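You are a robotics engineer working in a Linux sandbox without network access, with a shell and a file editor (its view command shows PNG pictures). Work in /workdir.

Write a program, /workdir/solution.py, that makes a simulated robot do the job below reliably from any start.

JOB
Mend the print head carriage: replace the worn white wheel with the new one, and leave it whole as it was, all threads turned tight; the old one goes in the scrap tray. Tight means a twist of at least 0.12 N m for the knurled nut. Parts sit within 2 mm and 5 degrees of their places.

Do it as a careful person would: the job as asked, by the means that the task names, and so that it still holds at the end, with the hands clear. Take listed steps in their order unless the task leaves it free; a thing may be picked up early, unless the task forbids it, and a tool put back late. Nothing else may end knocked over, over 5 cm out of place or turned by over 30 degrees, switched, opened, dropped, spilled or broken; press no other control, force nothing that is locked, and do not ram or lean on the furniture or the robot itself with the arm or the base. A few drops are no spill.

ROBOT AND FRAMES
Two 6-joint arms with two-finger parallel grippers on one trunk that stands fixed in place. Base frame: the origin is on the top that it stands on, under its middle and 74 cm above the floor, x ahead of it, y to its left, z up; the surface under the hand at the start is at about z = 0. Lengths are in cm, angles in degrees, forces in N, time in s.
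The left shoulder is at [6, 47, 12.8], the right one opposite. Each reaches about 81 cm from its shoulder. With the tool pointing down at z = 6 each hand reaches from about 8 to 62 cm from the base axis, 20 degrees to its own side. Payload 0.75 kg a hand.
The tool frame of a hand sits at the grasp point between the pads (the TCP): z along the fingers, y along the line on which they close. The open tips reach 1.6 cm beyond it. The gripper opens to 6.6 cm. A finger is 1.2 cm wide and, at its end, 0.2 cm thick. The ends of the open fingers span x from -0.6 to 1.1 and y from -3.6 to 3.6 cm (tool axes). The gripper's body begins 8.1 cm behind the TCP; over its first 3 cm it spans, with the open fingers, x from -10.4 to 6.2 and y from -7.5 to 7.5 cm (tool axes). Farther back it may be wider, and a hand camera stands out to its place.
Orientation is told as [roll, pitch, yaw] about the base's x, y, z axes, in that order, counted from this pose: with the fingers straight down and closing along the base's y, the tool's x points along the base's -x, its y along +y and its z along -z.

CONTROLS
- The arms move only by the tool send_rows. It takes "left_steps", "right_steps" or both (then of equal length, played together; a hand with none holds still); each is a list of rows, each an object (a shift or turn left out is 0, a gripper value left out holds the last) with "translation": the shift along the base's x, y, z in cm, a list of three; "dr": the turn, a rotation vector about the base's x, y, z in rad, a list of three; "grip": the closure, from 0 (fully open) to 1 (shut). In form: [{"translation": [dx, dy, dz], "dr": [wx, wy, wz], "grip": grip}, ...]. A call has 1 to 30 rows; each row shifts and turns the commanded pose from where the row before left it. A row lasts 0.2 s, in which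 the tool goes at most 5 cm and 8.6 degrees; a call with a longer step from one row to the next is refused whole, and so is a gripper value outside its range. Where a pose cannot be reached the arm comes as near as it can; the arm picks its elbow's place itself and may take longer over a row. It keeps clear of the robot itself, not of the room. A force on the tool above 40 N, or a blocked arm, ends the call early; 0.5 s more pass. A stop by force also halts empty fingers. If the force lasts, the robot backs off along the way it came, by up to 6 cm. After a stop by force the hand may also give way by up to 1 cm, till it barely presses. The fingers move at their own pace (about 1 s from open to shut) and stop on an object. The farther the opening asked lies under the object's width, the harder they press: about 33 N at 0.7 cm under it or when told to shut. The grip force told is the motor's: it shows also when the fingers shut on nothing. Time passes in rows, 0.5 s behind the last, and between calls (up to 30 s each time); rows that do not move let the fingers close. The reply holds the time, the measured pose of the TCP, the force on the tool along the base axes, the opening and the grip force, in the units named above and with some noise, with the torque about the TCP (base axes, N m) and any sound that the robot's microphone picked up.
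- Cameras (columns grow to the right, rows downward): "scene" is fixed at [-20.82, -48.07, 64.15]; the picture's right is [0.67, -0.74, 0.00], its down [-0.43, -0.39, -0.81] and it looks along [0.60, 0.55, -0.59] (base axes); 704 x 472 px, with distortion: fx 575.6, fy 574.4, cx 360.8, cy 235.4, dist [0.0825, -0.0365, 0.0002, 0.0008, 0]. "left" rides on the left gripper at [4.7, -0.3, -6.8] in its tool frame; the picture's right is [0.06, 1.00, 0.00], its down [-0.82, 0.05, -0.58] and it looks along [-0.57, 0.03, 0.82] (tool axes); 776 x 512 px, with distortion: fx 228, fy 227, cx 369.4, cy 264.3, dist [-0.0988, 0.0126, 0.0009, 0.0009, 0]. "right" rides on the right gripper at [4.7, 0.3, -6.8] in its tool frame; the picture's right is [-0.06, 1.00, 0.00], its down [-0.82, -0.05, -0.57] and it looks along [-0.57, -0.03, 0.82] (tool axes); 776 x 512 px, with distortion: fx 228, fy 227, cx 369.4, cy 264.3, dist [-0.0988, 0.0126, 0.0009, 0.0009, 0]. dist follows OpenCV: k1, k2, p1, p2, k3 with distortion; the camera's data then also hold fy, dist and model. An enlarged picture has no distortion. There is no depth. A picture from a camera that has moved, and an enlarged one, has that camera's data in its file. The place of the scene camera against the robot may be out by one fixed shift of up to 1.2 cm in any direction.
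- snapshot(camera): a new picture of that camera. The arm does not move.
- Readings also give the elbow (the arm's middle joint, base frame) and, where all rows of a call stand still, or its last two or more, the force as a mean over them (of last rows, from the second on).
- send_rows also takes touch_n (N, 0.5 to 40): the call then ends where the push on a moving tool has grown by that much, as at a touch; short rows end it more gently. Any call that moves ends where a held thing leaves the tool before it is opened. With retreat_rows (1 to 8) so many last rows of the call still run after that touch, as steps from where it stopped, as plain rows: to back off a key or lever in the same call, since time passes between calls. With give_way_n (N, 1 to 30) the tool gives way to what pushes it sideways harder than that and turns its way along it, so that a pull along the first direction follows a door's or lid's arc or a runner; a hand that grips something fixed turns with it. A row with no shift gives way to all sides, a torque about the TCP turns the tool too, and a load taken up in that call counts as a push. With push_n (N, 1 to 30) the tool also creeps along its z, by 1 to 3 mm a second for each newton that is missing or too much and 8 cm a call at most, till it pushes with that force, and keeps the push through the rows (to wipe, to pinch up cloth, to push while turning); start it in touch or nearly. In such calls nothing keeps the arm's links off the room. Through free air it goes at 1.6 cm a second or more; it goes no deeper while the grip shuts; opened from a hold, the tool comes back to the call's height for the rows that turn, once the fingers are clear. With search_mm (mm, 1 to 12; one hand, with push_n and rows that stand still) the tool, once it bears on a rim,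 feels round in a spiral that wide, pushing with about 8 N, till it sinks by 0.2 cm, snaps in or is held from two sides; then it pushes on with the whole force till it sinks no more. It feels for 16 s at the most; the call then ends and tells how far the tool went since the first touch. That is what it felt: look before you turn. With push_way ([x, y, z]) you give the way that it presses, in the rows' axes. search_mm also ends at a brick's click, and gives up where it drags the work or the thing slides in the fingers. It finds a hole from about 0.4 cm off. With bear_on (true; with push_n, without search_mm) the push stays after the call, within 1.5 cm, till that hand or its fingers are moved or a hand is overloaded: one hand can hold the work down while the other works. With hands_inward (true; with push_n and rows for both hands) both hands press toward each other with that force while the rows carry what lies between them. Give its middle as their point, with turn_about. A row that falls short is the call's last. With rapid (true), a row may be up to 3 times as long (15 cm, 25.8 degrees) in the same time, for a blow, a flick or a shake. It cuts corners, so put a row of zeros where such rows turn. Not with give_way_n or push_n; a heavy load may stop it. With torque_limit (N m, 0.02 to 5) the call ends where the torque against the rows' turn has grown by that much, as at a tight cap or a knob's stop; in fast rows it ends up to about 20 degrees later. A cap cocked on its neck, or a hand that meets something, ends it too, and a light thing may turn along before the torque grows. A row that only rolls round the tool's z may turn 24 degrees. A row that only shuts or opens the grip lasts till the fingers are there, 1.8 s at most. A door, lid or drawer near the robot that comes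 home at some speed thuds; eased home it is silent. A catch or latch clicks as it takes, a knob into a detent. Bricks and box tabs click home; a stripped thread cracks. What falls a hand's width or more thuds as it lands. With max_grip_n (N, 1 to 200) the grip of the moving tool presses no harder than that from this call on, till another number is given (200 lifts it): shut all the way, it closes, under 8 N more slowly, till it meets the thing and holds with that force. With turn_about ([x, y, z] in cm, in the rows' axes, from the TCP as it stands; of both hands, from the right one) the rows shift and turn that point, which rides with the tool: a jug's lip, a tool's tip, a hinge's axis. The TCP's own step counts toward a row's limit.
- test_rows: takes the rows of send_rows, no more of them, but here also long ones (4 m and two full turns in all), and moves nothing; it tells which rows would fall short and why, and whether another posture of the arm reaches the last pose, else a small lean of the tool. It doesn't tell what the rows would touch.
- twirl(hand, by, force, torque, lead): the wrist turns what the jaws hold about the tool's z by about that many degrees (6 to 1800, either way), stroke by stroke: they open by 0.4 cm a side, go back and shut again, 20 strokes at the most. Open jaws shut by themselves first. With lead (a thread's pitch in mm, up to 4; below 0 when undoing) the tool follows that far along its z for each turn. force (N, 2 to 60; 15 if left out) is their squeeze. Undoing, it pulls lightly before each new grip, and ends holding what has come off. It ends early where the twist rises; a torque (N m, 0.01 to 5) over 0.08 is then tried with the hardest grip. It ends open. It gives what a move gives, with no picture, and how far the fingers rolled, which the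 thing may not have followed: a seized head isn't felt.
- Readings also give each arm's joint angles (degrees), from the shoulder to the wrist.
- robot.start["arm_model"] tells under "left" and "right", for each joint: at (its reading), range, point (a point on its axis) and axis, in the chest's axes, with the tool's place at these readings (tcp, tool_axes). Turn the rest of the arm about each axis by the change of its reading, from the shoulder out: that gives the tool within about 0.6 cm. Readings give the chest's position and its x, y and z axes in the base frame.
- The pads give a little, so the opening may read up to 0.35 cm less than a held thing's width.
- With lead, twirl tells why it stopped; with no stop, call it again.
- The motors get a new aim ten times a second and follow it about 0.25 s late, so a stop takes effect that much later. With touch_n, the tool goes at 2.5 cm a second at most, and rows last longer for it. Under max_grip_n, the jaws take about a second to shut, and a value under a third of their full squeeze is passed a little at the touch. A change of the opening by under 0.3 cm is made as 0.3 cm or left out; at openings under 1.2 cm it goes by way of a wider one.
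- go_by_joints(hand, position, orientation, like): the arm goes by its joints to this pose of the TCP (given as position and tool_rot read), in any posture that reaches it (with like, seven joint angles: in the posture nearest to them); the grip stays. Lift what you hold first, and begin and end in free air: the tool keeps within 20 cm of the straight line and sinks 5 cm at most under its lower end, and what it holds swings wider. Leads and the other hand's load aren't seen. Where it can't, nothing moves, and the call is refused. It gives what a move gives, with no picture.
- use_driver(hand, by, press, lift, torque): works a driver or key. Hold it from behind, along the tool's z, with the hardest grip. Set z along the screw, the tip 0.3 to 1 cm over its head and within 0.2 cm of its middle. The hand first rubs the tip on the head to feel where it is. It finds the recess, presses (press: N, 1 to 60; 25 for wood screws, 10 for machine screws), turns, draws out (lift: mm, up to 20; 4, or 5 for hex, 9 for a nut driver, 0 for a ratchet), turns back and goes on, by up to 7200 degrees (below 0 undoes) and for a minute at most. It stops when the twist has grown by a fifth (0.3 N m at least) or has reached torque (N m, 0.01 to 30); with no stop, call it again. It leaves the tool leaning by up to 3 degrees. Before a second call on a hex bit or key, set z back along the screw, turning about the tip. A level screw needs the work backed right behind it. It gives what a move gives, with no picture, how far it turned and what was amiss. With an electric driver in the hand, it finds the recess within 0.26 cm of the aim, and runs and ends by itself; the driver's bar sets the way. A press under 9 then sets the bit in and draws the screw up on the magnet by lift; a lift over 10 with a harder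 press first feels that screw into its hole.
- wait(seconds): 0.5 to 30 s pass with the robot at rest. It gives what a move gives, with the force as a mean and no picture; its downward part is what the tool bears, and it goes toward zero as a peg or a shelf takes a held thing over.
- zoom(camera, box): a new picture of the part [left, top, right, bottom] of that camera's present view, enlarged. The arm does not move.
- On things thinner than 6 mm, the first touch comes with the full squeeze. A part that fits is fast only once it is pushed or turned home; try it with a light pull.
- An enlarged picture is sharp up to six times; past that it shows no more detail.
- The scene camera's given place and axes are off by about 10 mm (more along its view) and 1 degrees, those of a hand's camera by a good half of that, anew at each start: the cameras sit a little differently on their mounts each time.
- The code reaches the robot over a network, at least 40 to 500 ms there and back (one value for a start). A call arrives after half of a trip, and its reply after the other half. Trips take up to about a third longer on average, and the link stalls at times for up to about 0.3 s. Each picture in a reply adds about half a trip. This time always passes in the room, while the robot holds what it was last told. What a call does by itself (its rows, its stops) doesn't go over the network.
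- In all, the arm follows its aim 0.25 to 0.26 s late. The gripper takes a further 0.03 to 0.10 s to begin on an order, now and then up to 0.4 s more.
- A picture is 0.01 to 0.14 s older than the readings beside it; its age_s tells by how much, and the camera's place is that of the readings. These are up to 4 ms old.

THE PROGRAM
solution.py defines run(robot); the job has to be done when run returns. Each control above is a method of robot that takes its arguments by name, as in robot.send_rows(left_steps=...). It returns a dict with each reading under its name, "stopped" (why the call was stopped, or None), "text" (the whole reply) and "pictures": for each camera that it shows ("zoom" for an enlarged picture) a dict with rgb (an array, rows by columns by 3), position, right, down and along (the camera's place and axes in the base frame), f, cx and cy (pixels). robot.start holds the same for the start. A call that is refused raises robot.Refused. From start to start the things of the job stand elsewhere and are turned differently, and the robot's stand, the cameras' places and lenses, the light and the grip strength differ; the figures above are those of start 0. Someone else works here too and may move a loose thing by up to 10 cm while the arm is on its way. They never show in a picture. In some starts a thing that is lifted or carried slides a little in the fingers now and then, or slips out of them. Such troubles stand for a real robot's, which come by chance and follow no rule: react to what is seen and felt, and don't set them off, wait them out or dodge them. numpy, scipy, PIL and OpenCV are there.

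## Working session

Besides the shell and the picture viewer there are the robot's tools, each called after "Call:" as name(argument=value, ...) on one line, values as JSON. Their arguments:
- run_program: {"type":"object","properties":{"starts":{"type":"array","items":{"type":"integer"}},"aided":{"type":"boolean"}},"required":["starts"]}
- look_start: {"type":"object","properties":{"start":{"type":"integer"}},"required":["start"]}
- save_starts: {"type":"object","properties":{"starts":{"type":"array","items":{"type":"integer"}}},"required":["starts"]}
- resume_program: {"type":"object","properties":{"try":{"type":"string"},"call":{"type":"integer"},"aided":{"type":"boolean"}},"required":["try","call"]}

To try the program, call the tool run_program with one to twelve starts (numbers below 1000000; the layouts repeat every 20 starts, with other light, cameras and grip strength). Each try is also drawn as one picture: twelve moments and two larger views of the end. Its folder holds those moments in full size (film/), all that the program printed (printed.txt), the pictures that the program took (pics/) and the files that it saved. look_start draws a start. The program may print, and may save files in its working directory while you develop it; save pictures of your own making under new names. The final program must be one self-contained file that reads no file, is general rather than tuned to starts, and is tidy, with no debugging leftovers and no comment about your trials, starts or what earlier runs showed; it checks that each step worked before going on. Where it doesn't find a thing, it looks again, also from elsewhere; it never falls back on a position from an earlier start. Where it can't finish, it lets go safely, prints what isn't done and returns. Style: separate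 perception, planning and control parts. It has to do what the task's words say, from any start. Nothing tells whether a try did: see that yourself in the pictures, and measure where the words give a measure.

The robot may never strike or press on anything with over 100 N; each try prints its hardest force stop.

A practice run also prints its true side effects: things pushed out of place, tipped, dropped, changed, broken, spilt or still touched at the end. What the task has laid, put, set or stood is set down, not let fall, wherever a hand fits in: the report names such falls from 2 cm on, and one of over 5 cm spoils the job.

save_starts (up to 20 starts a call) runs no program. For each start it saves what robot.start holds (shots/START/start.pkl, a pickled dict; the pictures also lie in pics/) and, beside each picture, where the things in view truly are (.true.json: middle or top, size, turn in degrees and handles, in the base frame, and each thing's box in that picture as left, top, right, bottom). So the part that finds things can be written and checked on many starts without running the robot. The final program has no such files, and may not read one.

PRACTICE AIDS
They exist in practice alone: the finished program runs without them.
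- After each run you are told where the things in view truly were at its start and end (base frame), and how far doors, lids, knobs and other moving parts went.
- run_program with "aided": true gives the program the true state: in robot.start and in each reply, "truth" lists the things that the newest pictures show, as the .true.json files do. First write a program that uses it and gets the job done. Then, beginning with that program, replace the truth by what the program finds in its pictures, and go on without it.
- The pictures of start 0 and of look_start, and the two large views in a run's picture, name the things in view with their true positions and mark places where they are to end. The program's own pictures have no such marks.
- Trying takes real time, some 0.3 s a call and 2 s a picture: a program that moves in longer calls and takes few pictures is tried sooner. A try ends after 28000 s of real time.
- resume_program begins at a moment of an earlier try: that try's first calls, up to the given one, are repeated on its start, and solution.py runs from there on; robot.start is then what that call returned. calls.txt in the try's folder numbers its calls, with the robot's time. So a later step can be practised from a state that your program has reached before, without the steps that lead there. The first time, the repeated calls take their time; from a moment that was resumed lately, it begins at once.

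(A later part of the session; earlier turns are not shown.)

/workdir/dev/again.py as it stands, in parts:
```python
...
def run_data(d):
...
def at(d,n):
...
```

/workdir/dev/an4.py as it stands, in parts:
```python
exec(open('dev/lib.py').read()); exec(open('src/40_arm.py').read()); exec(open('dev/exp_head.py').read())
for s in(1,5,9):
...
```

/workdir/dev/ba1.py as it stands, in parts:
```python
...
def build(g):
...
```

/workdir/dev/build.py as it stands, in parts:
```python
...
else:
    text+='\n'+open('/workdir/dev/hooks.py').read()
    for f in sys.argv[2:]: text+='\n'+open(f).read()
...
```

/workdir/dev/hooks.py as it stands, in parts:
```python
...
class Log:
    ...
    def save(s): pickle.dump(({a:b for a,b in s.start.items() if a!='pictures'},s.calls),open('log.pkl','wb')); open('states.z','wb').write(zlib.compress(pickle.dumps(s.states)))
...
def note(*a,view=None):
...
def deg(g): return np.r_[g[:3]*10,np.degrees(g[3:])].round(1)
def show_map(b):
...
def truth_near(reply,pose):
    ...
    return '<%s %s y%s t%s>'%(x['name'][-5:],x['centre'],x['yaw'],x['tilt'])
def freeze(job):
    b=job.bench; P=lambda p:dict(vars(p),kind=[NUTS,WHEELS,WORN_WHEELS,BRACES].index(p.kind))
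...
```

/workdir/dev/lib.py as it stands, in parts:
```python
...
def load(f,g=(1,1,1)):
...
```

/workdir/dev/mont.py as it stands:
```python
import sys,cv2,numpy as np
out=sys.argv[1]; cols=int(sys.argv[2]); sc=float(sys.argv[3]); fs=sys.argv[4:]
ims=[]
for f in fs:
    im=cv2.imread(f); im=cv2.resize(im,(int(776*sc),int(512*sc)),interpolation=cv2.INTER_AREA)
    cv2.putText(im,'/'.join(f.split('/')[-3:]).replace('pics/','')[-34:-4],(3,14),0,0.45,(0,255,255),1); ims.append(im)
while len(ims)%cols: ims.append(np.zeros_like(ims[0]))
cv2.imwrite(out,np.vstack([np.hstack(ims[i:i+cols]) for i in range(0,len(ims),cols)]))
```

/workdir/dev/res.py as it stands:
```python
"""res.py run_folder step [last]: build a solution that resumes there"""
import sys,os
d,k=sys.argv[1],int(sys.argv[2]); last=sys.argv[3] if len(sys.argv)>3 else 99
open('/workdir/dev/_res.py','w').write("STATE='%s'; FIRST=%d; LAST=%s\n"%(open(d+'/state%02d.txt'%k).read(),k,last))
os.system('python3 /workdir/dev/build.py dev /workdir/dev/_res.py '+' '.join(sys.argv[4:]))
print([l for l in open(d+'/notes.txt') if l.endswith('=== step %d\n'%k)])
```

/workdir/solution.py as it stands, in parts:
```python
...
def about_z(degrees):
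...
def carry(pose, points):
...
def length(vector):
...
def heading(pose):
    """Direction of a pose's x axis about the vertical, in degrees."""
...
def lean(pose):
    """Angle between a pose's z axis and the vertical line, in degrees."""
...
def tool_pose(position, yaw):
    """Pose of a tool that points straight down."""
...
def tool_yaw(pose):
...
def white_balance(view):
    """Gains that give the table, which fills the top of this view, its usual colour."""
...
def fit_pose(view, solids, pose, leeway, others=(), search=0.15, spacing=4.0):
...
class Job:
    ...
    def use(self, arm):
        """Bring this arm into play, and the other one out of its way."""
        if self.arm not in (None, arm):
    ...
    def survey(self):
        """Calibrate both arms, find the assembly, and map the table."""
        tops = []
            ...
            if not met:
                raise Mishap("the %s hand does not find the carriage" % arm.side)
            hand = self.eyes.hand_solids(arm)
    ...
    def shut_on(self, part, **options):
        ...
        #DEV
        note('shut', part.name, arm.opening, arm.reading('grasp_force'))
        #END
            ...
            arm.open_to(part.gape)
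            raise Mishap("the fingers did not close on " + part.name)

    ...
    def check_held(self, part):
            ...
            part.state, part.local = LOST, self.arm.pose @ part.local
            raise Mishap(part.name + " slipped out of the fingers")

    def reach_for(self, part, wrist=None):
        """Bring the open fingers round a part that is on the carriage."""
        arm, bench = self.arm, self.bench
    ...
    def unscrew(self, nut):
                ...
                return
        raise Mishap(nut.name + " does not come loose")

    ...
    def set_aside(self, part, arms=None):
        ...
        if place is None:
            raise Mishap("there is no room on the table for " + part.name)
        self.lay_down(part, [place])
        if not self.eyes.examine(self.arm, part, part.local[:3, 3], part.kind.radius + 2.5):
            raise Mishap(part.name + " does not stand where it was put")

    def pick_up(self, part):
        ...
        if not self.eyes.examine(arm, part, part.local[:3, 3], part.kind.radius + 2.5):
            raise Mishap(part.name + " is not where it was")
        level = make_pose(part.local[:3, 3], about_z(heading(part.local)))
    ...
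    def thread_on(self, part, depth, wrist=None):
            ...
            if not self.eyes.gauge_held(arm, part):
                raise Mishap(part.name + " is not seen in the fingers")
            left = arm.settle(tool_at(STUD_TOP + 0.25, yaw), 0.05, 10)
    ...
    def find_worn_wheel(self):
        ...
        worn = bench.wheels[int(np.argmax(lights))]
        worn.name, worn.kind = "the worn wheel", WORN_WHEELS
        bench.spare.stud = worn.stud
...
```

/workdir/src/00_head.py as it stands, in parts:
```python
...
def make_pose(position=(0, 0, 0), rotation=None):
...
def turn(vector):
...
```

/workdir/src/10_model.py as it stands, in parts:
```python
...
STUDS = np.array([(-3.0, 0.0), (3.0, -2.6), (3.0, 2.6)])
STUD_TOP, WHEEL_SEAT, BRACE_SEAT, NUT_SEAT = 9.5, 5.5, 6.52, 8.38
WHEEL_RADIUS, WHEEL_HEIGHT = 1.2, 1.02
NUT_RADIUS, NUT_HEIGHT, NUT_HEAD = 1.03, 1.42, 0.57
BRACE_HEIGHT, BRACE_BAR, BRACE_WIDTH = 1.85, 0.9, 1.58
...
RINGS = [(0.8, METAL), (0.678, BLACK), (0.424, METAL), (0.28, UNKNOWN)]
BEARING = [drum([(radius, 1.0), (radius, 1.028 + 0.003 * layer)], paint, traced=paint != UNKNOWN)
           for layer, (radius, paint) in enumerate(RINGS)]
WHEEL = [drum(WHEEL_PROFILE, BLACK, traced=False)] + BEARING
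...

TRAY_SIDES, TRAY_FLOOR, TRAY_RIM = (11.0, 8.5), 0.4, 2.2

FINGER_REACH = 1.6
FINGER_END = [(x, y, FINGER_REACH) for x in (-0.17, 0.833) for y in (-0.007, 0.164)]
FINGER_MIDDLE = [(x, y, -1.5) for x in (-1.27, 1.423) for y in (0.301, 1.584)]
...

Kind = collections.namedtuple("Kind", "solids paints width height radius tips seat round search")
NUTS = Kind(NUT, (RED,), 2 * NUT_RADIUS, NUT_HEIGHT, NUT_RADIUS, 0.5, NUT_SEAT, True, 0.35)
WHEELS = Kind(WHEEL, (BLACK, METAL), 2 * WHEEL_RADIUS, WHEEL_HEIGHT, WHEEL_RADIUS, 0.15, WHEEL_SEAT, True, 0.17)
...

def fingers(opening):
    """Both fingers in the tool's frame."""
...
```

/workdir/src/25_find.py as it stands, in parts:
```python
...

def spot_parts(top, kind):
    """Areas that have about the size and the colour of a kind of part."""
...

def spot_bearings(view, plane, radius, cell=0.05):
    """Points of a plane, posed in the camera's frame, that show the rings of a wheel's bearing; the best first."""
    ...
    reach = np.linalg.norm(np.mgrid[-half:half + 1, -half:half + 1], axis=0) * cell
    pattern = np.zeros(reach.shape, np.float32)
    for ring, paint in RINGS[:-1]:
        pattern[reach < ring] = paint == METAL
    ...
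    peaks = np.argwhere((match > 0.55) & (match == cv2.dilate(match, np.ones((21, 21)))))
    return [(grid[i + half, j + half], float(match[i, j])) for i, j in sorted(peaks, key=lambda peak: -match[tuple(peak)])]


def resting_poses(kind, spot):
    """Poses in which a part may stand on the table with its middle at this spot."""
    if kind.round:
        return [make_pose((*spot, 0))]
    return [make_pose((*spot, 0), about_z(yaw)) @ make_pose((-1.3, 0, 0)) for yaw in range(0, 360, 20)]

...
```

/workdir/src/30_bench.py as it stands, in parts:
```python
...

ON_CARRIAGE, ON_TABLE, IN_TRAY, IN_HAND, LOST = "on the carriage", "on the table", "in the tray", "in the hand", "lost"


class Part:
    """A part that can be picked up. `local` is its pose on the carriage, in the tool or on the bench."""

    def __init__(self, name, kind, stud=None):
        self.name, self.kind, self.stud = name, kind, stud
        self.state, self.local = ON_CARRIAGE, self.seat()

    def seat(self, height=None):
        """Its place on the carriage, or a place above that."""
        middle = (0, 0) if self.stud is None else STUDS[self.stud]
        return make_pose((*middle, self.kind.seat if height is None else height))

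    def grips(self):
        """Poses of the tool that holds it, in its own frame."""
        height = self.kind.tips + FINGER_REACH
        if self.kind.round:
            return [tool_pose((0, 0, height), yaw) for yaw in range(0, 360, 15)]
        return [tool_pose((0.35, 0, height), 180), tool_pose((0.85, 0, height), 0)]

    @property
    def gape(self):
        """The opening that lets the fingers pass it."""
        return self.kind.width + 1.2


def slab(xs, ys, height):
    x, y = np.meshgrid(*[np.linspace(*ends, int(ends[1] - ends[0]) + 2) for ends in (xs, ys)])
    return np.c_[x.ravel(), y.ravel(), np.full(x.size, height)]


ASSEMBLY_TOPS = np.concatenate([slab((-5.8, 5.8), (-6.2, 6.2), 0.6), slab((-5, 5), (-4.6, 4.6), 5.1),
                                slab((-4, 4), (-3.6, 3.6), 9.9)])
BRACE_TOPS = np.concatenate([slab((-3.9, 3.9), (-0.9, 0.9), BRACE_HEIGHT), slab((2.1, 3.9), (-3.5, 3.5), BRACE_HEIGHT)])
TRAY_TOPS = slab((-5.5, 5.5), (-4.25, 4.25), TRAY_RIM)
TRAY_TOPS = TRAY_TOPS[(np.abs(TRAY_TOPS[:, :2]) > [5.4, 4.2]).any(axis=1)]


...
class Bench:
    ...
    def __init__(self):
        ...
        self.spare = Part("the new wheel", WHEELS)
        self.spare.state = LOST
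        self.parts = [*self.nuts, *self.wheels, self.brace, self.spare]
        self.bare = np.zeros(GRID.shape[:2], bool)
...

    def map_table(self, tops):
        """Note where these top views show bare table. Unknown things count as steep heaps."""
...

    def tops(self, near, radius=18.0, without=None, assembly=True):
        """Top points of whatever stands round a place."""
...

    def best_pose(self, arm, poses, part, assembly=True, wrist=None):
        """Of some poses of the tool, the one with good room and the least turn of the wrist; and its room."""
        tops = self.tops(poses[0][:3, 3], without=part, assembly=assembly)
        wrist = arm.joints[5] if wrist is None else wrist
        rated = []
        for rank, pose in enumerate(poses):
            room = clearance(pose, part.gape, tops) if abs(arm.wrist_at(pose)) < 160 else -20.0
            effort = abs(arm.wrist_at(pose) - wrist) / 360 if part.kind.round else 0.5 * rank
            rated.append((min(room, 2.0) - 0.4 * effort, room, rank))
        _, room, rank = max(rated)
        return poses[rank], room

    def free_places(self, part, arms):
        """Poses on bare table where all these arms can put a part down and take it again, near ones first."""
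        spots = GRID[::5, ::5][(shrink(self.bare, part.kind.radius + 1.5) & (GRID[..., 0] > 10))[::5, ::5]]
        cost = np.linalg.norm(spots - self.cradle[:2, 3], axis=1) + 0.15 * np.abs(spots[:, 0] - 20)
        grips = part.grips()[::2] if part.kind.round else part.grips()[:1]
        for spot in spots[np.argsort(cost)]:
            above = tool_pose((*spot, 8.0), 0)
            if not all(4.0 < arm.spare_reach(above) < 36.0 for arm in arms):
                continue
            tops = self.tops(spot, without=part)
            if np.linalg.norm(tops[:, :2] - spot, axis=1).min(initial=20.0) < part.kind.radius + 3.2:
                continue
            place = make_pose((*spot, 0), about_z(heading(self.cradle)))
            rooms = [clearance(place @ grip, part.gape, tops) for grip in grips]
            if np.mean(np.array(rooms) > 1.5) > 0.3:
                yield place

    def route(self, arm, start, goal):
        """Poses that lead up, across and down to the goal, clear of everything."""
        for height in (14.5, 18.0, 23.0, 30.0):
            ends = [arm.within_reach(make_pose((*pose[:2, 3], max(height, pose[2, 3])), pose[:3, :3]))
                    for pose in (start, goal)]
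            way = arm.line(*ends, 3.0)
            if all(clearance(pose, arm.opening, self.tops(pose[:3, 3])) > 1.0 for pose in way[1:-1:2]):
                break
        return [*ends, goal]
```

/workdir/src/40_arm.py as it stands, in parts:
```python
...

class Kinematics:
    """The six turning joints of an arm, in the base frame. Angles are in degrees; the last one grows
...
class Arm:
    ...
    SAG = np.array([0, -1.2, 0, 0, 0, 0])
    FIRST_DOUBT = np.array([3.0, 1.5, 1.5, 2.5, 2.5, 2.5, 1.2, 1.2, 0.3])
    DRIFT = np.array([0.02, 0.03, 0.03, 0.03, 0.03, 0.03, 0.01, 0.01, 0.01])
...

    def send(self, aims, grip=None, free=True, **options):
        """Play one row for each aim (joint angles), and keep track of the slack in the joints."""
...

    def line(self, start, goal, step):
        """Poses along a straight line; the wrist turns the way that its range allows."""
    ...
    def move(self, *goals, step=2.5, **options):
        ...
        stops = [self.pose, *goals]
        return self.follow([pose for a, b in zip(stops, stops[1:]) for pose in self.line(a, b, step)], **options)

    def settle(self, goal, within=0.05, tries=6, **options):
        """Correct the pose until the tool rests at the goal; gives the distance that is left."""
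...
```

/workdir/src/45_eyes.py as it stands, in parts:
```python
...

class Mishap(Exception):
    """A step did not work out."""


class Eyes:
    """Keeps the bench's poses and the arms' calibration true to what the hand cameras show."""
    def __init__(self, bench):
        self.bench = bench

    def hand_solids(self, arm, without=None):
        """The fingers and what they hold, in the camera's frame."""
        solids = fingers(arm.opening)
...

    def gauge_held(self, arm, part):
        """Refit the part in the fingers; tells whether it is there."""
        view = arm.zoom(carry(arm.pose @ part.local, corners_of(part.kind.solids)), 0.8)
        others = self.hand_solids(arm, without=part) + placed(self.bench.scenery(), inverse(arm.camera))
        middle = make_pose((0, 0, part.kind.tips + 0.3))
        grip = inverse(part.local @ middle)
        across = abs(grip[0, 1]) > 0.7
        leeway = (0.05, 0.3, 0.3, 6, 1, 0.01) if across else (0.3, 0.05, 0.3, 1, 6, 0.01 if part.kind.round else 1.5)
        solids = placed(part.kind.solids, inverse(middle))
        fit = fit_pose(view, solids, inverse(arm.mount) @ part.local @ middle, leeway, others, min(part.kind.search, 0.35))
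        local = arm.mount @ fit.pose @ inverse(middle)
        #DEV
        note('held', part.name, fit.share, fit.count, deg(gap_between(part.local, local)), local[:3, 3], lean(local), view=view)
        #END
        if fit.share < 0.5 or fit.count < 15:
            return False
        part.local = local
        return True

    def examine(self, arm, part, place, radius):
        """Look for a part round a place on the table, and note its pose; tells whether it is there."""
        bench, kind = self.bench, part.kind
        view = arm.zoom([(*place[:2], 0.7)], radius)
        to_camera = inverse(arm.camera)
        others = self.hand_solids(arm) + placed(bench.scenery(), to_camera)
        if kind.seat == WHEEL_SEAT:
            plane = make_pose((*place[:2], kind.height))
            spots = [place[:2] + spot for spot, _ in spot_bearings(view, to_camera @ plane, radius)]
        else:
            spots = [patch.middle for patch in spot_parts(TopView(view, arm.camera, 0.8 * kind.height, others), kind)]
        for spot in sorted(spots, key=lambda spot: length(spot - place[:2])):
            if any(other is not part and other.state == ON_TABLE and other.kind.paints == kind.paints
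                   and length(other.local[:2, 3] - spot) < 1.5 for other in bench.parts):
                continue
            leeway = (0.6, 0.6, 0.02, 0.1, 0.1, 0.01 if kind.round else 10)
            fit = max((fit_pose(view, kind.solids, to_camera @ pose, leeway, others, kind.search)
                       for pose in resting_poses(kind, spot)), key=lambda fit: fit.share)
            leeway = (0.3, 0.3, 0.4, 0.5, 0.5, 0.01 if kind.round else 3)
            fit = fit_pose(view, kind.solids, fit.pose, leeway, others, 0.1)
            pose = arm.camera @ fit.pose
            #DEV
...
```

```bash
cd /workdir && cat > dev/t4.py <<'E'
exec(open('dev/again.py').read())
def track(d,side):
    s,calls=pickle.load(open(d+'/log.pkl','rb'))
    ch=Kinematics(s,side); T=None; out=[]
    def read(r):
        p=make_pose(r[side+'_position'],Rotation.from_euler('xyz',r[side+'_tool_rot'],degrees=True).as_matrix()@POINTING_DOWN)
        return p,ch.solve(p,ch.angles(r[side+'_joint angles']))
    T,q=read(s); a=q
    for n,name,k,r in calls:
        if name!='send_rows' or side+'_steps' not in k: continue
        for row in k[side+'_steps']:
            T=make_pose(T[:3,3]+row.get('translation',[0,0,0]),turn(row.get('dr',[0,0,0]))@T[:3,:3])
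        q0,a0=q,a; p,q=read(r); a=ch.solve(T,q)
        out.append((n,a-a0,q-q0,a-q,r[side+'_grip_width'],len(k[side+'_steps'])))
        if r['stopped']: T=p
    return out
if __name__=='__main__':
  for d in ('runs/012_start5','runs/012_start40','runs/012_start1','runs/012_start9'):
    for side in('left','right'):
        o=track(d,side); dq=np.array([x[2] for x in o]); da=np.array([x[1] for x in o]); sl=np.array([x[3] for x in o]); w=np.array([x[4] for x in o])
        ok=(w>2.6)&(np.abs(dq[:,:5]).max(1)<3)
        if ok.sum()<20: continue
        print(d[-7:],side,ok.sum(),end=' ')
        for j in range(5):
            up=ok&(dq[:,j]>.12); dn=ok&(dq[:,j]<-.12)
            if up.sum()>2 and dn.sum()>2: print('| %.2f (%.2f %.2f)'%((np.median(sl[up,j])-np.median(sl[dn,j]))/2,sl[up,j].std(),sl[dn,j].std()),end=' ')
            else: print('| -',end=' ')
        print()
  o=track('runs/012_start5','right')
  for x in o[12:50]: print(x[0],x[5],'da',x[1][:5],'dq',x[2][:5],'sl',x[3][:5])
E
python3 dev/t4.py; python3 dev/mont.py view/a.png 2 0.8 runs/013_start5/v0395_held.jpg runs/013_start5/v0419_held.jpg runs/013_start5/v0329_held.jpg runs/013_start5/v0360_held.jpg
```

```text
_start5 left 57 | - | 0.55 (1.04 0.77) | 0.01 (1.00 1.00) | -0.02 (0.57 0.41) | -0.06 (1.52 1.16) 
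_start5 right 84 | - | 0.61 (0.79 0.24) | 0.09 (0.42 0.59) | -0.03 (0.27 0.19) | -0.06 (0.57 0.68) 
start40 right 103 | - | - | 0.12 (0.57 0.76) | 0.03 (0.44 0.41) | 0.04 (0.66 0.64) 
_start1 left 47 | - | 1.44 (1.34 0.68) | 0.27 (1.04 1.81) | -0.04 (0.45 0.48) | -0.09 (1.85 1.00) 
_start1 right 80 | 0.26 (0.11 0.24) | 0.42 (0.99 0.55) | 0.09 (0.57 0.58) | -0.09 (0.39 0.13) | 0.06 (0.78 0.51) 
_start9 left 48 | - | 0.64 (0.42 0.64) | 0.13 (0.64 0.25) | -0.05 (0.55 0.44) | -0.05 (1.12 0.94) 
_start9 right 70 | - | 0.74 (0.58 0.73) | 0.06 (0.38 0.49) | -0.01 (0.37 0.28) | -0.07 (0.73 0.56) 
32 2 da [-0.07 -0.23  0.15 -0.2  -0.49] dq [ 0.01 -0.03  0.05 -0.18 -0.  ] sl [-0.45 -1.31  1.56  1.26 -2.25]
33 1 da [-0. -0.  0.  0. -0.] dq [ 0.03 -0.02  0.05 -0.06 -0.19] sl [-0.48 -1.29  1.51  1.32 -2.06]
34 16 da [ 0.21 -0.39  0.62 -0.6  -0.72] dq [ 0.09 -0.07  0.03 -0.04  0.12] sl [-0.35 -1.6   2.1   0.77 -2.91]
35 1 da [ 0.  0. -0. -0.  0.] dq [ 0.    0.02 -0.02 -0.13 -0.06] sl [-0.35 -1.62  2.11  0.9  -2.85]
36 16 da [-0.11  0.33 -0.63  0.45  0.88] dq [ 0.01  0.06 -0.13  0.17  0.44] sl [-0.48 -1.35  1.61  1.18 -2.41]
37 1 da [-0.5   0.57 -0.24  0.56 -0.05] dq [-0.11 -0.01  0.01  0.32 -0.01] sl [-0.86 -0.77  1.37  1.42 -2.45]
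38 1 da [-0.08  0.09 -0.03  0.05 -0.14] dq [-0.04  0.28 -0.05  0.04 -0.  ] sl [-0.91 -0.96  1.39  1.43 -2.59]
39 1 da [-0.06 -1.2   0.25  0.02 -0.16] dq [-0.18 -0.01  0.01  0.17 -0.56] sl [-0.78 -2.15  1.63  1.28 -2.19]
40 1 da [ 0.54 -0.14 -0.05 -0.12  0.18] dq [-0.01 -0.21  0.04  0.06 -0.02] sl [-0.23 -2.08  1.54  1.11 -1.98]
41 1 da [-0. -0.  0.  0. -0.] dq [ 0.1   0.02 -0.06 -0.    0.03] sl [-0.34 -2.11  1.6   1.11 -2.02]
42 16 da [-0.04  0.32  0.48 -0.54 -0.83] dq [-0.02  0.12 -0.3  -0.24  0.3 ] sl [-0.36 -1.9   2.37  0.8  -3.15]
43 1 da [ 0.  0. -0. -0.  0.] dq [ 0.01  0.06  0.07 -0.03 -0.19] sl [-0.37 -1.96  2.3   0.84 -2.96]
44 16 da [-0.28  0.49 -0.86  0.53  0.89] dq [ 0.01 -0.08  0.12  0.22  0.02] sl [-0.66 -1.39  1.32  1.14 -2.09]
45 1 da [-0.01 -0.89  0.34 -0.07  0.3 ] dq [-0.02  0.03 -0.05 -0.13  0.88] sl [-0.66 -2.32  1.71  1.21 -2.67]
46 1 da [ 0.08 -0.11  0.08  0.05 -0.35] dq [-0.03 -0.37  0.22  0.02 -1.09] sl [-0.54 -2.05  1.57  1.24 -1.93]
47 1 da [ 0.14  1.31 -0.51 -0.03  0.32] dq [ 0.01 -0.11  0.06  0.02  0.38] sl [-0.42 -0.63  1.    1.2  -1.99]
48 1 da [ 0. -0.  0. -0. -0.] dq [ 0.03  0.1  -0.17 -0.08  0.36] sl [-0.45 -0.74  1.18  1.28 -2.35]
49 16 da [ 0.09 -1.12  0.87 -0.78 -0.76] dq [ 0.2   0.14 -0.35 -0.32  0.34] sl [-0.57 -1.99  2.4   0.82 -3.45]
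50 1 da [-0.  0. -0.  0.  0.] dq [ 0.01 -0.02  0.01 -0.07 -0.58] sl [-0.58 -1.97  2.39  0.89 -2.87]
51 16 da [-0.03  0.51 -0.89  0.41  0.91] dq [-0.01 -0.02 -0.12  0.07  0.23] sl [-0.6  -1.44  1.62  1.23 -2.2 ]
52 1 da [-0.49  0.73  0.42  0.46  0.02] dq [-0.23 -0.04  0.89  0.12 -0.51] sl [-0.85 -0.67  1.15  1.57 -1.66]
53 1 da [ 0.37  0.05 -0.5   0.14  0.24] dq [-0.05  0.03 -0.03  0.53  0.36] sl [-0.43 -0.65  0.67  1.19 -1.78]
54 1 da [ 0.16  0.04 -0.3  -0.22  0.02] dq [ 0.01  0.03 -0.17 -0.13  0.22] sl [-0.28 -0.64  0.54  1.1  -1.98]
55 1 da [ 0.03 -0.21 -0.19 -0.1  -0.12] dq [ 0.01 -0.02 -0.37 -0.03 -0.24] sl [-0.25 -0.83  0.72  1.04 -1.85]
56 1 da [-0. -0.  0.  0. -0.] dq [ 0.06  0.01 -0.04 -0.1  -0.  ] sl [-0.31 -0.84  0.75  1.14 -1.85]
57 16 da [ 0.01 -0.82  0.75 -0.63 -0.71] dq [ 0.13  0.35 -0.8  -0.3   0.81] sl [-0.43 -2.01  2.3   0.8  -3.37]
58 1 da [-0.  0. -0. -0.  0.] dq [-0.07 -0.04  0.1   0.05 -0.55] sl [-0.37 -1.97  2.21  0.75 -2.81]
60 16 da [-0.08  0.66 -0.97  0.37  0.96] dq [ 0.02 -0.05 -0.28 -0.08  0.46] sl [-0.47 -1.25  1.52  1.2  -2.31]
61 1 da [-0.32 -0.46  0.56  0.2  -0.12] dq [-0.01 -0.03  0.05  0.08  0.07] sl [-0.78 -1.68  2.03  1.32 -2.5 ]
62 1 da [-0.02  0.35  0.29  0.08 -0.21] dq [-0.13 -0.04  0.88  0.37 -0.62] sl [-0.67 -1.29  1.43  1.03 -2.09]
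63 1 da [ 0.52  0.45 -0.48 -0.19  0.14] dq [-0.    0.02 -0.01 -0.1  -0.02] sl [-0.14 -0.85  0.96  0.95 -1.92]
64 1 da [ 0. -0.  0. -0. -0.] dq [ 0.1   0.   -0.01 -0.13  0.08] sl [-0.24 -0.86  0.98  1.07 -2.  ]
65 16 da [-0.05 -0.75  0.9  -0.51 -0.77] dq [ 0.15  0.15 -0.38 -0.4   0.3 ] sl [-0.44 -1.77  2.26  0.96 -3.08]
66 1 da [-0.  0. -0. -0.  0.] dq [-0.05 -0.03  0.36  0.14 -0.57] sl [-0.39 -1.74  1.9   0.82 -2.51]
67 16 da [-0.07  0.48 -0.83  0.34  0.79] dq [-0.   -0.03 -0.43  0.1   0.39] sl [-0.45 -1.22  1.5   1.05 -2.11]
68 1 da [-0.4  -0.8  -0.1   0.27  0.33] dq [-0.13  0.03 -0.01  0.14  0.63] sl [-0.72 -2.04  1.41  1.18 -2.41]
69 1 da [ 0.31 -0.07  0.05 -0.04 -0.27] dq [ 0.02 -0.09  0.1   0.1  -0.37] sl [-0.43 -2.02  1.36  1.04 -2.32]
70 1 da [-0.  0. -0.  0.  0.] dq [-0.02 -0.04 -0.09 -0.02 -0.18] sl [-0.41 -1.98  1.45  1.05 -2.14]
```

View /workdir/view/a.png

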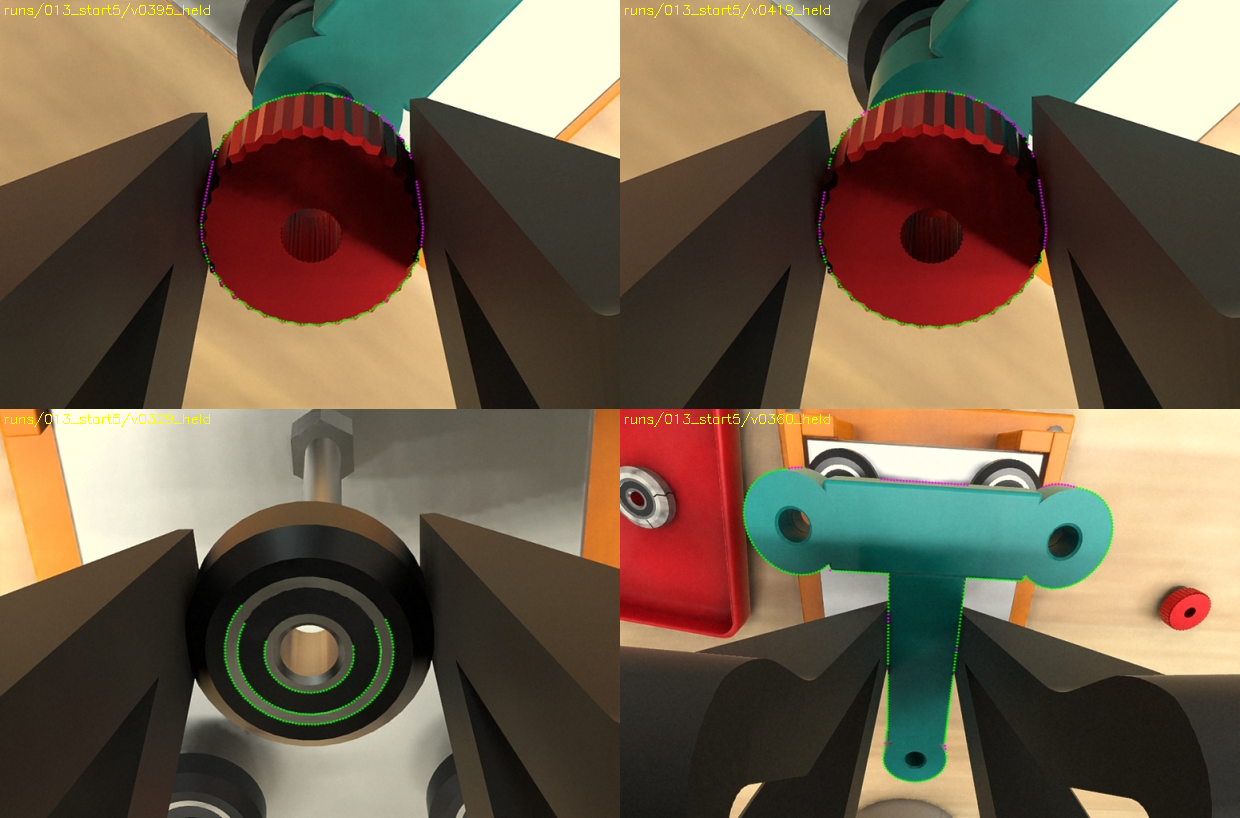

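```bash
cd /workdir && cat > dev/t5.py <<'E'
exec(open('dev/again.py').read())
for d in ('runs/012_start5','runs/012_start1'):
    calls,states,files=run_data(d); m0={}
    for side in('left','right'):
        s=pickle.load(open(d+'/log.pkl','rb'))[0]; ch=Kinematics(s,side); r=s
        p=make_pose(r[side+'_position'],Rotation.from_euler('xyz',r[side+'_tool_rot'],degrees=True).as_matrix()@POINTING_DOWN)
        pic=json.load(open(d+'/pics/000_%s.json'%side)); pic['rgb']=np.zeros((4,4,3),np.uint8); pic['dist']=None
        m0[side]=inverse(p)@View(pic).read
    for n in sorted(files)[8:]:
        job,arm,v=at(d,n)
        prev=max(k for k in calls if k<n and calls[k][1]=='send_rows')
        print(n,arm.side,deg(gap_between(arm.chain.forward(arm.joints)[0],v.read@inverse(m0[arm.side]))),len(calls[prev][2].get(arm.side+'_steps',[])),'grip' in calls[prev][2].get(arm.side+'_steps',[{}])[0])
E
python3 dev/t5.py; python3 - <<'E'
import pickle
s,c=pickle.load(open('/workdir/runs/012_start5/log.pkl','rb'))
print([x for x in c if x[1]=='zoom'][3][3].keys())
E
```

```text
19 right [ 0.3  0.  -0.2  0.1 -0.   0. ] 1 True
20 right [ 0.3  0.  -0.2  0.1 -0.1  0. ] 1 True
22 right [-0.  -0.1 -0.7  0.  -0.   0. ] 3 False
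24 right [ 0.5  0.4  0.3  0.1 -0.1  0. ] 5 False
27 right [-0.7 -0.6 -0.4  0.  -0.1  0. ] 1 True
59 right [-1.3 -0.3 -0.2 -0.1 -0.1 -0. ] 1 True
79 right [-1.2 -0.5  0.1 -0.  -0.1  0. ] 1 True
87 right [-1.2 -0.1 -0.3 -0.1 -0.2  0. ] 1 False
91 right [-1.2 -0.1 -0.3 -0.  -0.1  0. ] 1 False
98 right [-1.4  0.5 -0.2 -0.1 -0.   0. ] 4 False
102 right [-0.7 -0.5 -0.4  0.  -0.2  0. ] 1 True
135 right [-1.2  0.  -0.4 -0.  -0.1 -0. ] 1 True
152 right [-1.2 -0.1 -0.5 -0.1 -0.1  0.1] 1 True
161 right [-1.3 -0.3 -0.3 -0.2 -0.1 -0. ] 1 False
165 right [-1.3  0.  -0.3 -0.1 -0.1  0.1] 1 False
172 right [-1.2  0.8 -0.4 -0.1 -0.1  0. ] 4 False
177 left [-0.4 -0.  -0.1 -0.1 -0.1 -0. ] 1 True
207 left [-0.4  0.2 -0.  -0.1  0.  -0.1] 1 True
227 left [-0.2 -0.2 -0.3 -0.1 -0.1 -0. ] 1 True
232 left [-0.4  0.  -0.1 -0.1  0.  -0. ] 1 False
236 left [-0.5  0.  -0.2 -0.2 -0.1 -0. ] 1 False
243 left [-0.2  0.3 -0.2 -0.   0.  -0. ] 4 False
247 left [-0.2 -0.3 -0.  -0.1 -0.1 -0.1] 1 True
261 left [-0.3 -0.2  0.2 -0.1 -0.1 -0.1] 1 False
270 left [-0.5 -0.3  0.2 -0.2 -0.1 -0. ] 1 False
277 left [-0.6  0.1  0.5 -0.1 -0.1 -0. ] 4 False
280 left [ 0.1  0.  -0.1  0.   0.  -0. ] 1 True
283 left [ 0.1  0.1 -0.2 -0.   0.  -0.1] 1 True
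293 left [-0.1  0.1  0.1  0.   0.  -0. ] 1 False
305 left [ 0.3  0.   0.3 -0.  -0.  -0. ] 1 False
315 right [-0.1  0.3 -0.5 -0.  -0.1 -0. ] 1 True
19 right [ 0.1 -0.2 -0.  -0.  -0.1  0. ] 1 True
20 right [ 0.1 -0.1  0.1 -0.  -0.1  0. ] 1 True
22 right [ 0.6 -0.2 -0.2 -0.  -0.1 -0. ] 2 False
24 right [ 0.7  0.8  1.   0.1 -0.   0.1] 5 False
27 right [-0.2  0.9 -0.2 -0.  -0.  -0. ] 1 True
58 right [-0.   1.4 -0.   0.   0.  -0. ] 1 True
75 right [-0.2  1.1  0.1 -0.   0.  -0.1] 1 True
80 right [-0.   1.2 -0.1 -0.1  0.1 -0. ] 1 False
84 right [-0.1  1.5  0.4 -0.1  0.1 -0.1] 1 False
91 right [ 0.8  1.7  0.7 -0.   0.  -0. ] 4 False
95 right [-0.3  1.  -0.2 -0.   0.1 -0. ] 1 True
129 right [-0.1  1.2 -0.2 -0.1  0.  -0. ] 1 True
147 right [-0.2  1.7  0.1 -0.1  0.  -0.1] 1 True
156 right [-0.3  1.3  0.  -0.   0.  -0. ] 1 False
160 right [ 0.2  1.7  0.3 -0.1 -0.  -0.1] 1 False
167 right [ 0.4  1.2  0.1 -0.1  0.1 -0. ] 4 False
173 left [-0.3  0.5  0.  -0.   0.  -0. ] 1 True
203 left [ 0.3  0.5  0.2 -0.1  0.  -0. ] 1 True
217 left [ 0.1  0.4  0.1 -0.1 -0.  -0. ] 1 True
222 left [-0.2  0.2  0.2 -0.1  0.  -0. ] 1 False
226 left [ 0.   0.4  0.7 -0.1 -0.   0. ] 1 False
233 left [ 0.2 -0.2  0.5 -0.1  0.  -0. ] 4 False
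237 left [-0.3  0.4  0.1  0.  -0.  -0. ] 1 True
248 left [0.  0.7 0.3 0.  0.1 0. ] 1 False
258 left [-0.6  0.3  0.3 -0.  -0.   0. ] 1 False
265 left [-0.1 -0.   0.6  0.   0.   0. ] 4 False
269 left [-0.  -0.1 -0.1 -0.1  0.1  0. ] 1 True
272 left [-0.1  0.4 -0.5  0.1  0.1  0. ] 1 True
279 left [-0.1  0.5  0.4  0.  -0.   0. ] 1 False
290 left [ 0.3 -0.   0.6 -0.   0.   0. ] 1 False
300 right [ 0.7  0.1  0.1 -0.1  0.   0. ] 1 True
dict_keys(['stopped', '2.19 times; it has an f, cx and cy of its own', 'truth'])
```

```bash
cd /workdir && ls runs/*/rec.pkl; cat > dev/t6.py <<'E'
import pickle,glob,numpy as np
np.set_printoptions(precision=2,suppress=True,linewidth=200)
for f in sorted(glob.glob('runs/*/rec.pkl')):
    rec=pickle.load(open(f,'rb')); a=np.array([r[0] for r in rec]); q=np.array([r[1] for r in rec])
    sl=a-q; sl-=np.median(sl,0); da=np.diff(a,axis=0); dq=np.diff(q,axis=0)
    for name,s in (('n1',slice(1,69)),('n4',slice(70,139))):
        print(f[5:16],name)
        for j in range(5):
            A=np.c_[da[s],sl[:-1][s][:,j],np.ones(len(da[s]))][:,[0,1,2,3,4,6,7]]; y=sl[1:][s][:,j]
            x=np.linalg.lstsq(A,y,rcond=None)[0]; print('  j',j,'coef da',x[:5],'prev %.2f'%x[5],'std',y.std().round(2),'res',(y-A@x).std().round(2),'da rms',da[s][:,j].std().round(2))
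E
python3 dev/t6.py | head -50
```

```text
runs/005_start9/rec.pkl
runs/007_start0/rec.pkl
runs/007_start5/rec.pklTraceback (most recent call last):
  File "/workdir/dev/t6.py", line 5, in <module>
    sl=a-q; sl-=np.median(sl,0); da=np.diff(a,axis=0); dq=np.diff(q,axis=0)
       ~^~
ValueError: operands could not be broadcast together with shapes (180,) (180,6) 
```

```bash
cd /workdir && sed -i "s#runs/\*/rec.pkl#runs/007*/rec.pkl#" dev/t6.py && python3 dev/t6.py
```

```text
007_start0/ n1
  j 0 coef da [ 0.6   0.    0.01 -0.05 -0.09] prev 0.79 std 0.24 res 0.07 da rms 0.14
  j 1 coef da [-0.21  0.61  0.09  0.11 -0.35] prev 0.70 std 0.52 res 0.12 da rms 0.4
  j 2 coef da [-0.04 -0.04  0.72 -0.19  0.02] prev 0.64 std 0.28 res 0.1 da rms 0.2
  j 3 coef da [ 0.23 -0.07  0.01  0.35 -0.16] prev 0.27 std 0.14 res 0.1 da rms 0.14
  j 4 coef da [-0.01  0.14  0.07  0.04  0.08] prev 0.21 std 0.13 res 0.11 da rms 0.12
007_start0/ n4
  j 0 coef da [ 0.71 -0.   -0.05  0.01 -0.09] prev 0.73 std 0.23 res 0.07 da rms 0.16
  j 1 coef da [ 0.01  0.66 -0.17  0.11  0.01] prev 0.68 std 0.45 res 0.13 da rms 0.41
  j 2 coef da [ 0.04 -0.05  0.63 -0.13 -0.21] prev 0.62 std 0.27 res 0.08 da rms 0.22
  j 3 coef da [ 0.07 -0.01 -0.01  0.44 -0.06] prev 0.36 std 0.14 res 0.11 da rms 0.15
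  j 4 coef da [0.04 0.05 0.26 0.09 0.36] prev 0.33 std 0.16 res 0.13 da rms 0.12
007_start5/ n1
  j 0 coef da [ 0.68 -0.02  0.01 -0.02  0.02] prev 0.76 std 0.24 res 0.07 da rms 0.14
  j 1 coef da [-0.24  0.66  0.04 -0.05 -0.22] prev 0.75 std 0.63 res 0.15 da rms 0.4
  j 2 coef da [ 0.12 -0.07  0.63 -0.11 -0.04] prev 0.67 std 0.26 res 0.12 da rms 0.2
  j 3 coef da [-0.17  0.04  0.01  0.56 -0.14] prev 0.40 std 0.15 res 0.09 da rms 0.14
  j 4 coef da [0.04 0.1  0.16 0.01 0.28] prev 0.46 std 0.23 res 0.18 da rms 0.12
007_start5/ n4
  j 0 coef da [ 0.78 -0.03 -0.02 -0.01 -0.01] prev 0.77 std 0.24 res 0.06 da rms 0.16
  j 1 coef da [ 0.01  0.73 -0.21 -0.02 -0.13] prev 0.68 std 0.51 res 0.15 da rms 0.41
  j 2 coef da [-0.26 -0.06  0.59  0.05 -0.1 ] prev 0.55 std 0.29 res 0.14 da rms 0.22
  j 3 coef da [ 0.02 -0.03  0.08  0.46  0.07] prev 0.33 std 0.12 res 0.09 da rms 0.15
  j 4 coef da [ 0.14  0.17  0.14 -0.    0.37] prev 0.29 std 0.23 res 0.21 da rms 0.12
```

```bash
cd /workdir && python3 - <<'E'
# ---------------- model
p='src/10_model.py'; s=open(p).read()
s=s.replace("STUD_TOP, WHEEL_SEAT, BRACE_SEAT, NUT_SEAT = 9.5, 5.5, 6.52, 8.38","STUD_TOP, WHEEL_SEAT, BRACE_SEAT = 9.5, 5.5, 6.52\nNUT_SEAT, NUT_FREE, THREAD_PITCH = 8.36, 8.83, 0.08")
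s=s.replace("NUT_RADIUS, NUT_HEIGHT, NUT_HEAD = 1.03,","NUT_RADIUS, NUT_HEIGHT, NUT_HEAD = 1.022,")
s=s.replace('''BEARING = [drum([(radius, 1.0), (radius, 1.028 + 0.003 * layer)], paint, traced=paint != UNKNOWN)
           for layer, (radius, paint) in enumerate(RINGS)]''','''BEARING = [drum([(radius, 1.027 + 0.003 * layer), (radius, 1.028 + 0.003 * layer)], paint, traced=paint != UNKNOWN)
           for layer, (radius, paint) in enumerate(RINGS)]''')
s=s.replace('''TRAY_SIDES, TRAY_FLOOR, TRAY_RIM = (11.0, 8.5), 0.4, 2.2
''','''TRAY_FLOOR, TRAY_RIM = 0.4, 2.2
TRAY = [block((-5.5, 5.5), (-4.25, 4.25), (0, TRAY_RIM), RED)]
''')
a=s.index("\nKind = collections"); b=s.index("def fingers(")
s=s[:a]+'''# paint: the main colour; width: between the fingers; tips: how far above its underside the fingertips
# end in a grip; seat: the height of its underside on the carriage; search: how far its edges are sought.
Kind = collections.namedtuple("Kind", "solids paint width height radius tips seat round search")
NUTS = Kind(NUT, RED, 2 * NUT_RADIUS, NUT_HEIGHT, NUT_RADIUS, 0.45, NUT_SEAT, True, 0.35)
WHEELS = Kind(WHEEL, BLACK, 2 * WHEEL_RADIUS, WHEEL_HEIGHT, WHEEL_RADIUS, 0.15, WHEEL_SEAT, True, 0.17)
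WORN_WHEELS = WHEELS._replace(solids=WORN_WHEEL, paint=METAL)
BRACES = Kind(BRACE, TEAL, BRACE_WIDTH, BRACE_HEIGHT, 4.9, 0.7, BRACE_SEAT, False, 0.6)


'''+s[b:]
s=s.replace("FINGER_REACH = 1.6\n","FINGER_REACH, PAD_MIDDLE, WIDE_OPEN = 1.6, 0.27, 6.6\n")
open(p,'w').write(s)

# ---------------- find
p='src/25_find.py'; s=open(p).read()
a=s.index("def spot_parts"); b=s.index("def spot_bearings")
s=s[:a]+'''def spot_dark_discs(top):
    """Places where a wheel may lie, as seen from afar."""
    return [patch.middle for patch in top.patches(gap=0.4)
            if patch.whole and 2.0 < patch.area < 6.5 and patch.shares[BLACK] + patch.shares[METAL] > 0.45]


def spot_coloured(top, kind):
    """Places that show about as much of its colour as a kind of part has."""
    low, high = (1.6, 8.5) if kind.round else (8.0, 45.0)
    return [patch.middle for patch in top.patches(kind.paint, gap=0.4) if low < patch.area < high]


'''+s[b:]
s=s.replace("def spot_bearings(view, plane, radius, cell=0.05):","def spot_wheels(view, plane, radius, tyre, cell=0.05):")
s=s.replace("    pattern = np.zeros(reach.shape, np.float32)\n","    pattern = np.full(reach.shape, tyre == METAL, np.float32)\n")
s=s.replace("    return [(grid[i + half, j + half], float(match[i, j])) for i, j in sorted(peaks, key=lambda peak: -match[tuple(peak)])]","    return [grid[i + half, j + half] for i, j in sorted(peaks, key=lambda peak: -match[tuple(peak)])]")
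s=s.replace('''def resting_poses(kind, spot):
    """Poses in which a part may stand on the table with its middle at this spot."""
    if kind.round:
        return [make_pose((*spot, 0))]
    return [make_pose((*spot, 0), about_z(yaw)) @ make_pose((-1.3, 0, 0)) for yaw in range(0, 360, 20)]''','''def resting_poses(kind, spot):
    """Poses in which a part may stand with its middle over this point."""
    if kind.round:
        return [make_pose(spot)]
    return [make_pose(spot, about_z(yaw)) @ make_pose((-1.3, 0, 0)) for yaw in range(0, 360, 20)]''')
open(p,'w').write(s)

# ---------------- arm
p='src/40_arm.py'; s=open(p).read()
s=s.replace('''class Kinematics:''','''class Mishap(Exception):
    """A step did not work out."""


class Kinematics:''')
s=s.replace('''    FIRST_DOUBT =''','''    WRIST, ELBOW, SHOULDER = [3, 4, 5], [2, 3, 4, 5], [1, 3, 4, 5]
    FIRST_DOUBT =''')
a=s.index("    def send(self"); b=s.index("    def line(self")
s=s[:a]+'''    def send(self, aims, free=True, **options):
        """Play one row for each aim (joint angles), and keep track of the slack in the joints.

        Tells whether a torque limit ended the rows; any other stop is a mishap."""
        start = self.joints + self.SAG + self.slack
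        poses = [self.chain.forward(aim)[0] for aim in [start, *aims]]
        steps = [gap_between(a, b) for a, b in zip(poses, poses[1:])]
        rows = [{"translation": step[:3].tolist(), "dr": step[3:].tolist()} for step in steps]
        stop = self.note(self.robot.send_rows(**{self.side + "_steps": rows}, **options))["stopped"]
        self.slack = aims[-1] - self.SAG - self.joints
        if stop:
            self.slack = np.zeros(6)
            #DEV
            note('stop', stop)
            #END
            if "torque_limit" not in options or "torque" not in stop:
                raise Mishap(stop)
        elif free:
            self.slack = 0.4 * self.slack + 0.6 * self.slack.clip(-self.DEAD_BAND, self.DEAD_BAND)
        return bool(stop)

    def follow(self, poses, lead=1.0, **options):
        """Lead the tool through true poses, one for each row."""
        path = [self.joints]
        for pose in poses:
            path.append(self.joints_for(pose, path[-1]))
        aims = []
        for index in range(1, len(path)):
            way = path[index] - path[max(0, index - 4)]
            aims.append(path[index] + self.SAG + lead * self.DEAD_BAND * np.clip(way / 0.06, -1, 1))
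        for first in range(0, len(aims), 30):
            self.send(aims[first:first + 30], **options)

'''+s[b:]
s=s.replace("        return self.follow([pose for a, b in zip(stops","        self.follow([pose for a, b in zip(stops")
a=s.index("    def settle(self")
s=s[:a]+'''    def nudge(self, goal, joints, tip=(0, 0, 0), rows=1, **options):
        """Bring a point of the tool to its goal by some joints alone, at the cost of a slight lean.

        The wrist by itself leaves the height as it is."""
        slope = self.chain.forward(self.joints + self.errors[:6])[1]
        slope[:3] += np.cross(slope[3:].T, self.pose[:3, :3] @ tip).T
        gap = np.r_[carry(goal, tip) - carry(self.pose, tip), gap_between(self.pose, goal)[3:]]
        wanted = [0, 1, 5] if len(joints) == 3 else [0, 1, 2, 5]
        step = np.zeros(6)
        step[joints] = np.linalg.solve(slope[wanted][:, joints], gap[wanted]).clip(-2.5, 2.5)
        lead = self.DEAD_BAND * np.clip(step / 0.06, -1, 1)
        self.send([self.joints + self.SAG + lead + step * (row + 1) / rows for row in range(rows)], **options)

    def settle(self, goal, within=0.05, tries=6, tip=(0, 0, 0)):
        """Correct the pose until a point of the tool rests at its goal; gives how far aside it still is."""
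        for attempt in range(tries + 1):
            miss = carry(goal, tip) - carry(self.pose, tip)
            aside, askew = length(miss[:2]), np.degrees(length(gap_between(self.pose, goal)[3:]))
            if attempt == tries or (aside < within and abs(miss[2]) < 0.15 and askew < 1.3):
                return aside
            if length(miss) > 0.45 or askew >= 1.3:
                self.move(goal, step=0.5)
            else:
                self.nudge(goal, self.WRIST if abs(miss[2]) < 0.15 else self.ELBOW, tip)

    def roll_to(self, wrist, step=23.0, **options):
        """Turn the last joint alone, with no pull on the others; tells whether a torque limit ended it."""
        count = int(np.clip(np.ceil(abs(wrist - self.joints[5]) / step), 1, 29))
        angles = np.linspace(self.joints[5], wrist, count + 1)
        return self.send([np.r_[self.joints[:5], angle] + self.SAG for angle in angles], **options)

    def rest(self):
        """Hold still, with no pull on any joint."""
        self.send([self.joints + self.SAG])

    def open_to(self, opening):
        row = {"grip": float(np.clip(1 - opening / WIDE_OPEN, 0, 1))}
        if self.note(self.robot.send_rows(**{self.side + "_steps": [row]}))["stopped"]:
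            self.slack = np.zeros(6)

'''
open(p,'w').write(s)

# ---------------- bench
p='src/30_bench.py'; s=open(p).read()
a=s.index("class Part:"); b=s.index("def slab(")
s=s[:a]+'''class Part:
    """A part that can be picked up. `local` is its pose on the carriage, in the tool or on the bench;
    `home` tells that it was put back and found to be seated, or tight."""

    def __init__(self, name, kind, stud=None):
        self.name, self.kind, self.stud = name, kind, stud
        self.state, self.local, self.home = ON_CARRIAGE, self.seat(), False

    def seat(self, height=None):
        """Its place on the carriage, or a place above that."""
        middle = (0, 0) if self.stud is None else STUDS[self.stud]
        return make_pose((*middle, self.kind.seat if height is None else height))

    @property
    def yaws(self):
        """Turns about its axis that make no difference."""
        return range(0, 360, 15) if self.kind.round else [0]

    def grips(self, leans=(0,)):
        """Poses of the tool that holds it, in its own frame; the tool may lean about its closing line."""
        middle, yaws = ((0, 0), self.yaws) if self.kind.round else ((0.6, 0), (180, 0))
        return [tool_pose((*middle, self.kind.tips + 0.5 * abs(np.sin(angle))), yaw)
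                @ make_pose(rotation=turn([0, angle, 0])) @ make_pose((-PAD_MIDDLE, 0, -FINGER_REACH))
                for angle in np.radians(leans) for yaw in yaws]

    @property
    def gape(self):
        """The opening that lets the fingers pass it."""
        return self.kind.width + 1.2

    def fills(self, opening):
        """Whether fingers that shut to this opening are on it."""
        return abs(opening - self.kind.width + 0.1) < 0.3


'''+s[b:]
s=s.replace('''        self.spare.state = LOST
''','''        self.spare.state, self.worn = LOST, None
''')
a=s.index("    def map_table(self"); b=s.index("    def tops(self")
s=s[:a]+'''    def table_solids(self):
        """The known things that stand loose on the table."""
        solids = [] if self.tray is None else placed(TRAY, self.tray)
        for part in self.parts:
            if part.state == ON_TABLE:
                solids += placed(part.kind.solids, part.local)
        return solids

    def find_clutter(self):
        """Whatever is neither bare table nor a known thing counts as a steep heap."""
        flat = np.dstack([GRID, np.zeros(GRID.shape[:2])])
        for part in self.parts:
            if part.state == ON_TABLE:
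                self.bare = self.bare | (np.linalg.norm(GRID - part.local[:2, 3], axis=-1) < part.kind.radius + 1.0)
        known = self.bare.copy()
        for pose, halves in ((self.cradle, (6.6, 7.0)), (self.tray, (6.4, 5.2))):
            if pose is not None:
                known |= (np.abs(carry(inverse(pose), flat)[..., :2]) < halves).all(axis=-1)
        taken = grow(shrink(~known, CELL), CELL)
        depth = cv2.distanceTransform(taken.astype(np.uint8), cv2.DIST_L2, 5) * CELL
        heaps = np.dstack([GRID, np.minimum(1.5 + 2.2 * depth, 27.0)])[::4, ::4]
        self.clutter = heaps[taken[::4, ::4] & (depth[::4, ::4] < 14)]

'''+s[b:]
a=s.index("    def best_pose(self")
s=s[:a]+'''    def best_pose(self, arm, poses, part, assembly=True, wrist=None):
        """Of some poses of the tool, the index of one with room, in reach, upright and with little turn of the wrist."""
        tops = self.tops(poses[0][:3, 3], without=part, assembly=assembly)
        wrist = arm.joints[5] if wrist is None else wrist
        ratings = []
        for index, pose in enumerate(poses):
            room = clearance(pose, part.gape, tops) if abs(arm.wrist_at(pose)) < 160 else -20.0
            effort = abs(arm.wrist_at(pose) - wrist) / 360 if part.kind.round else 0.5 * (index % 2)
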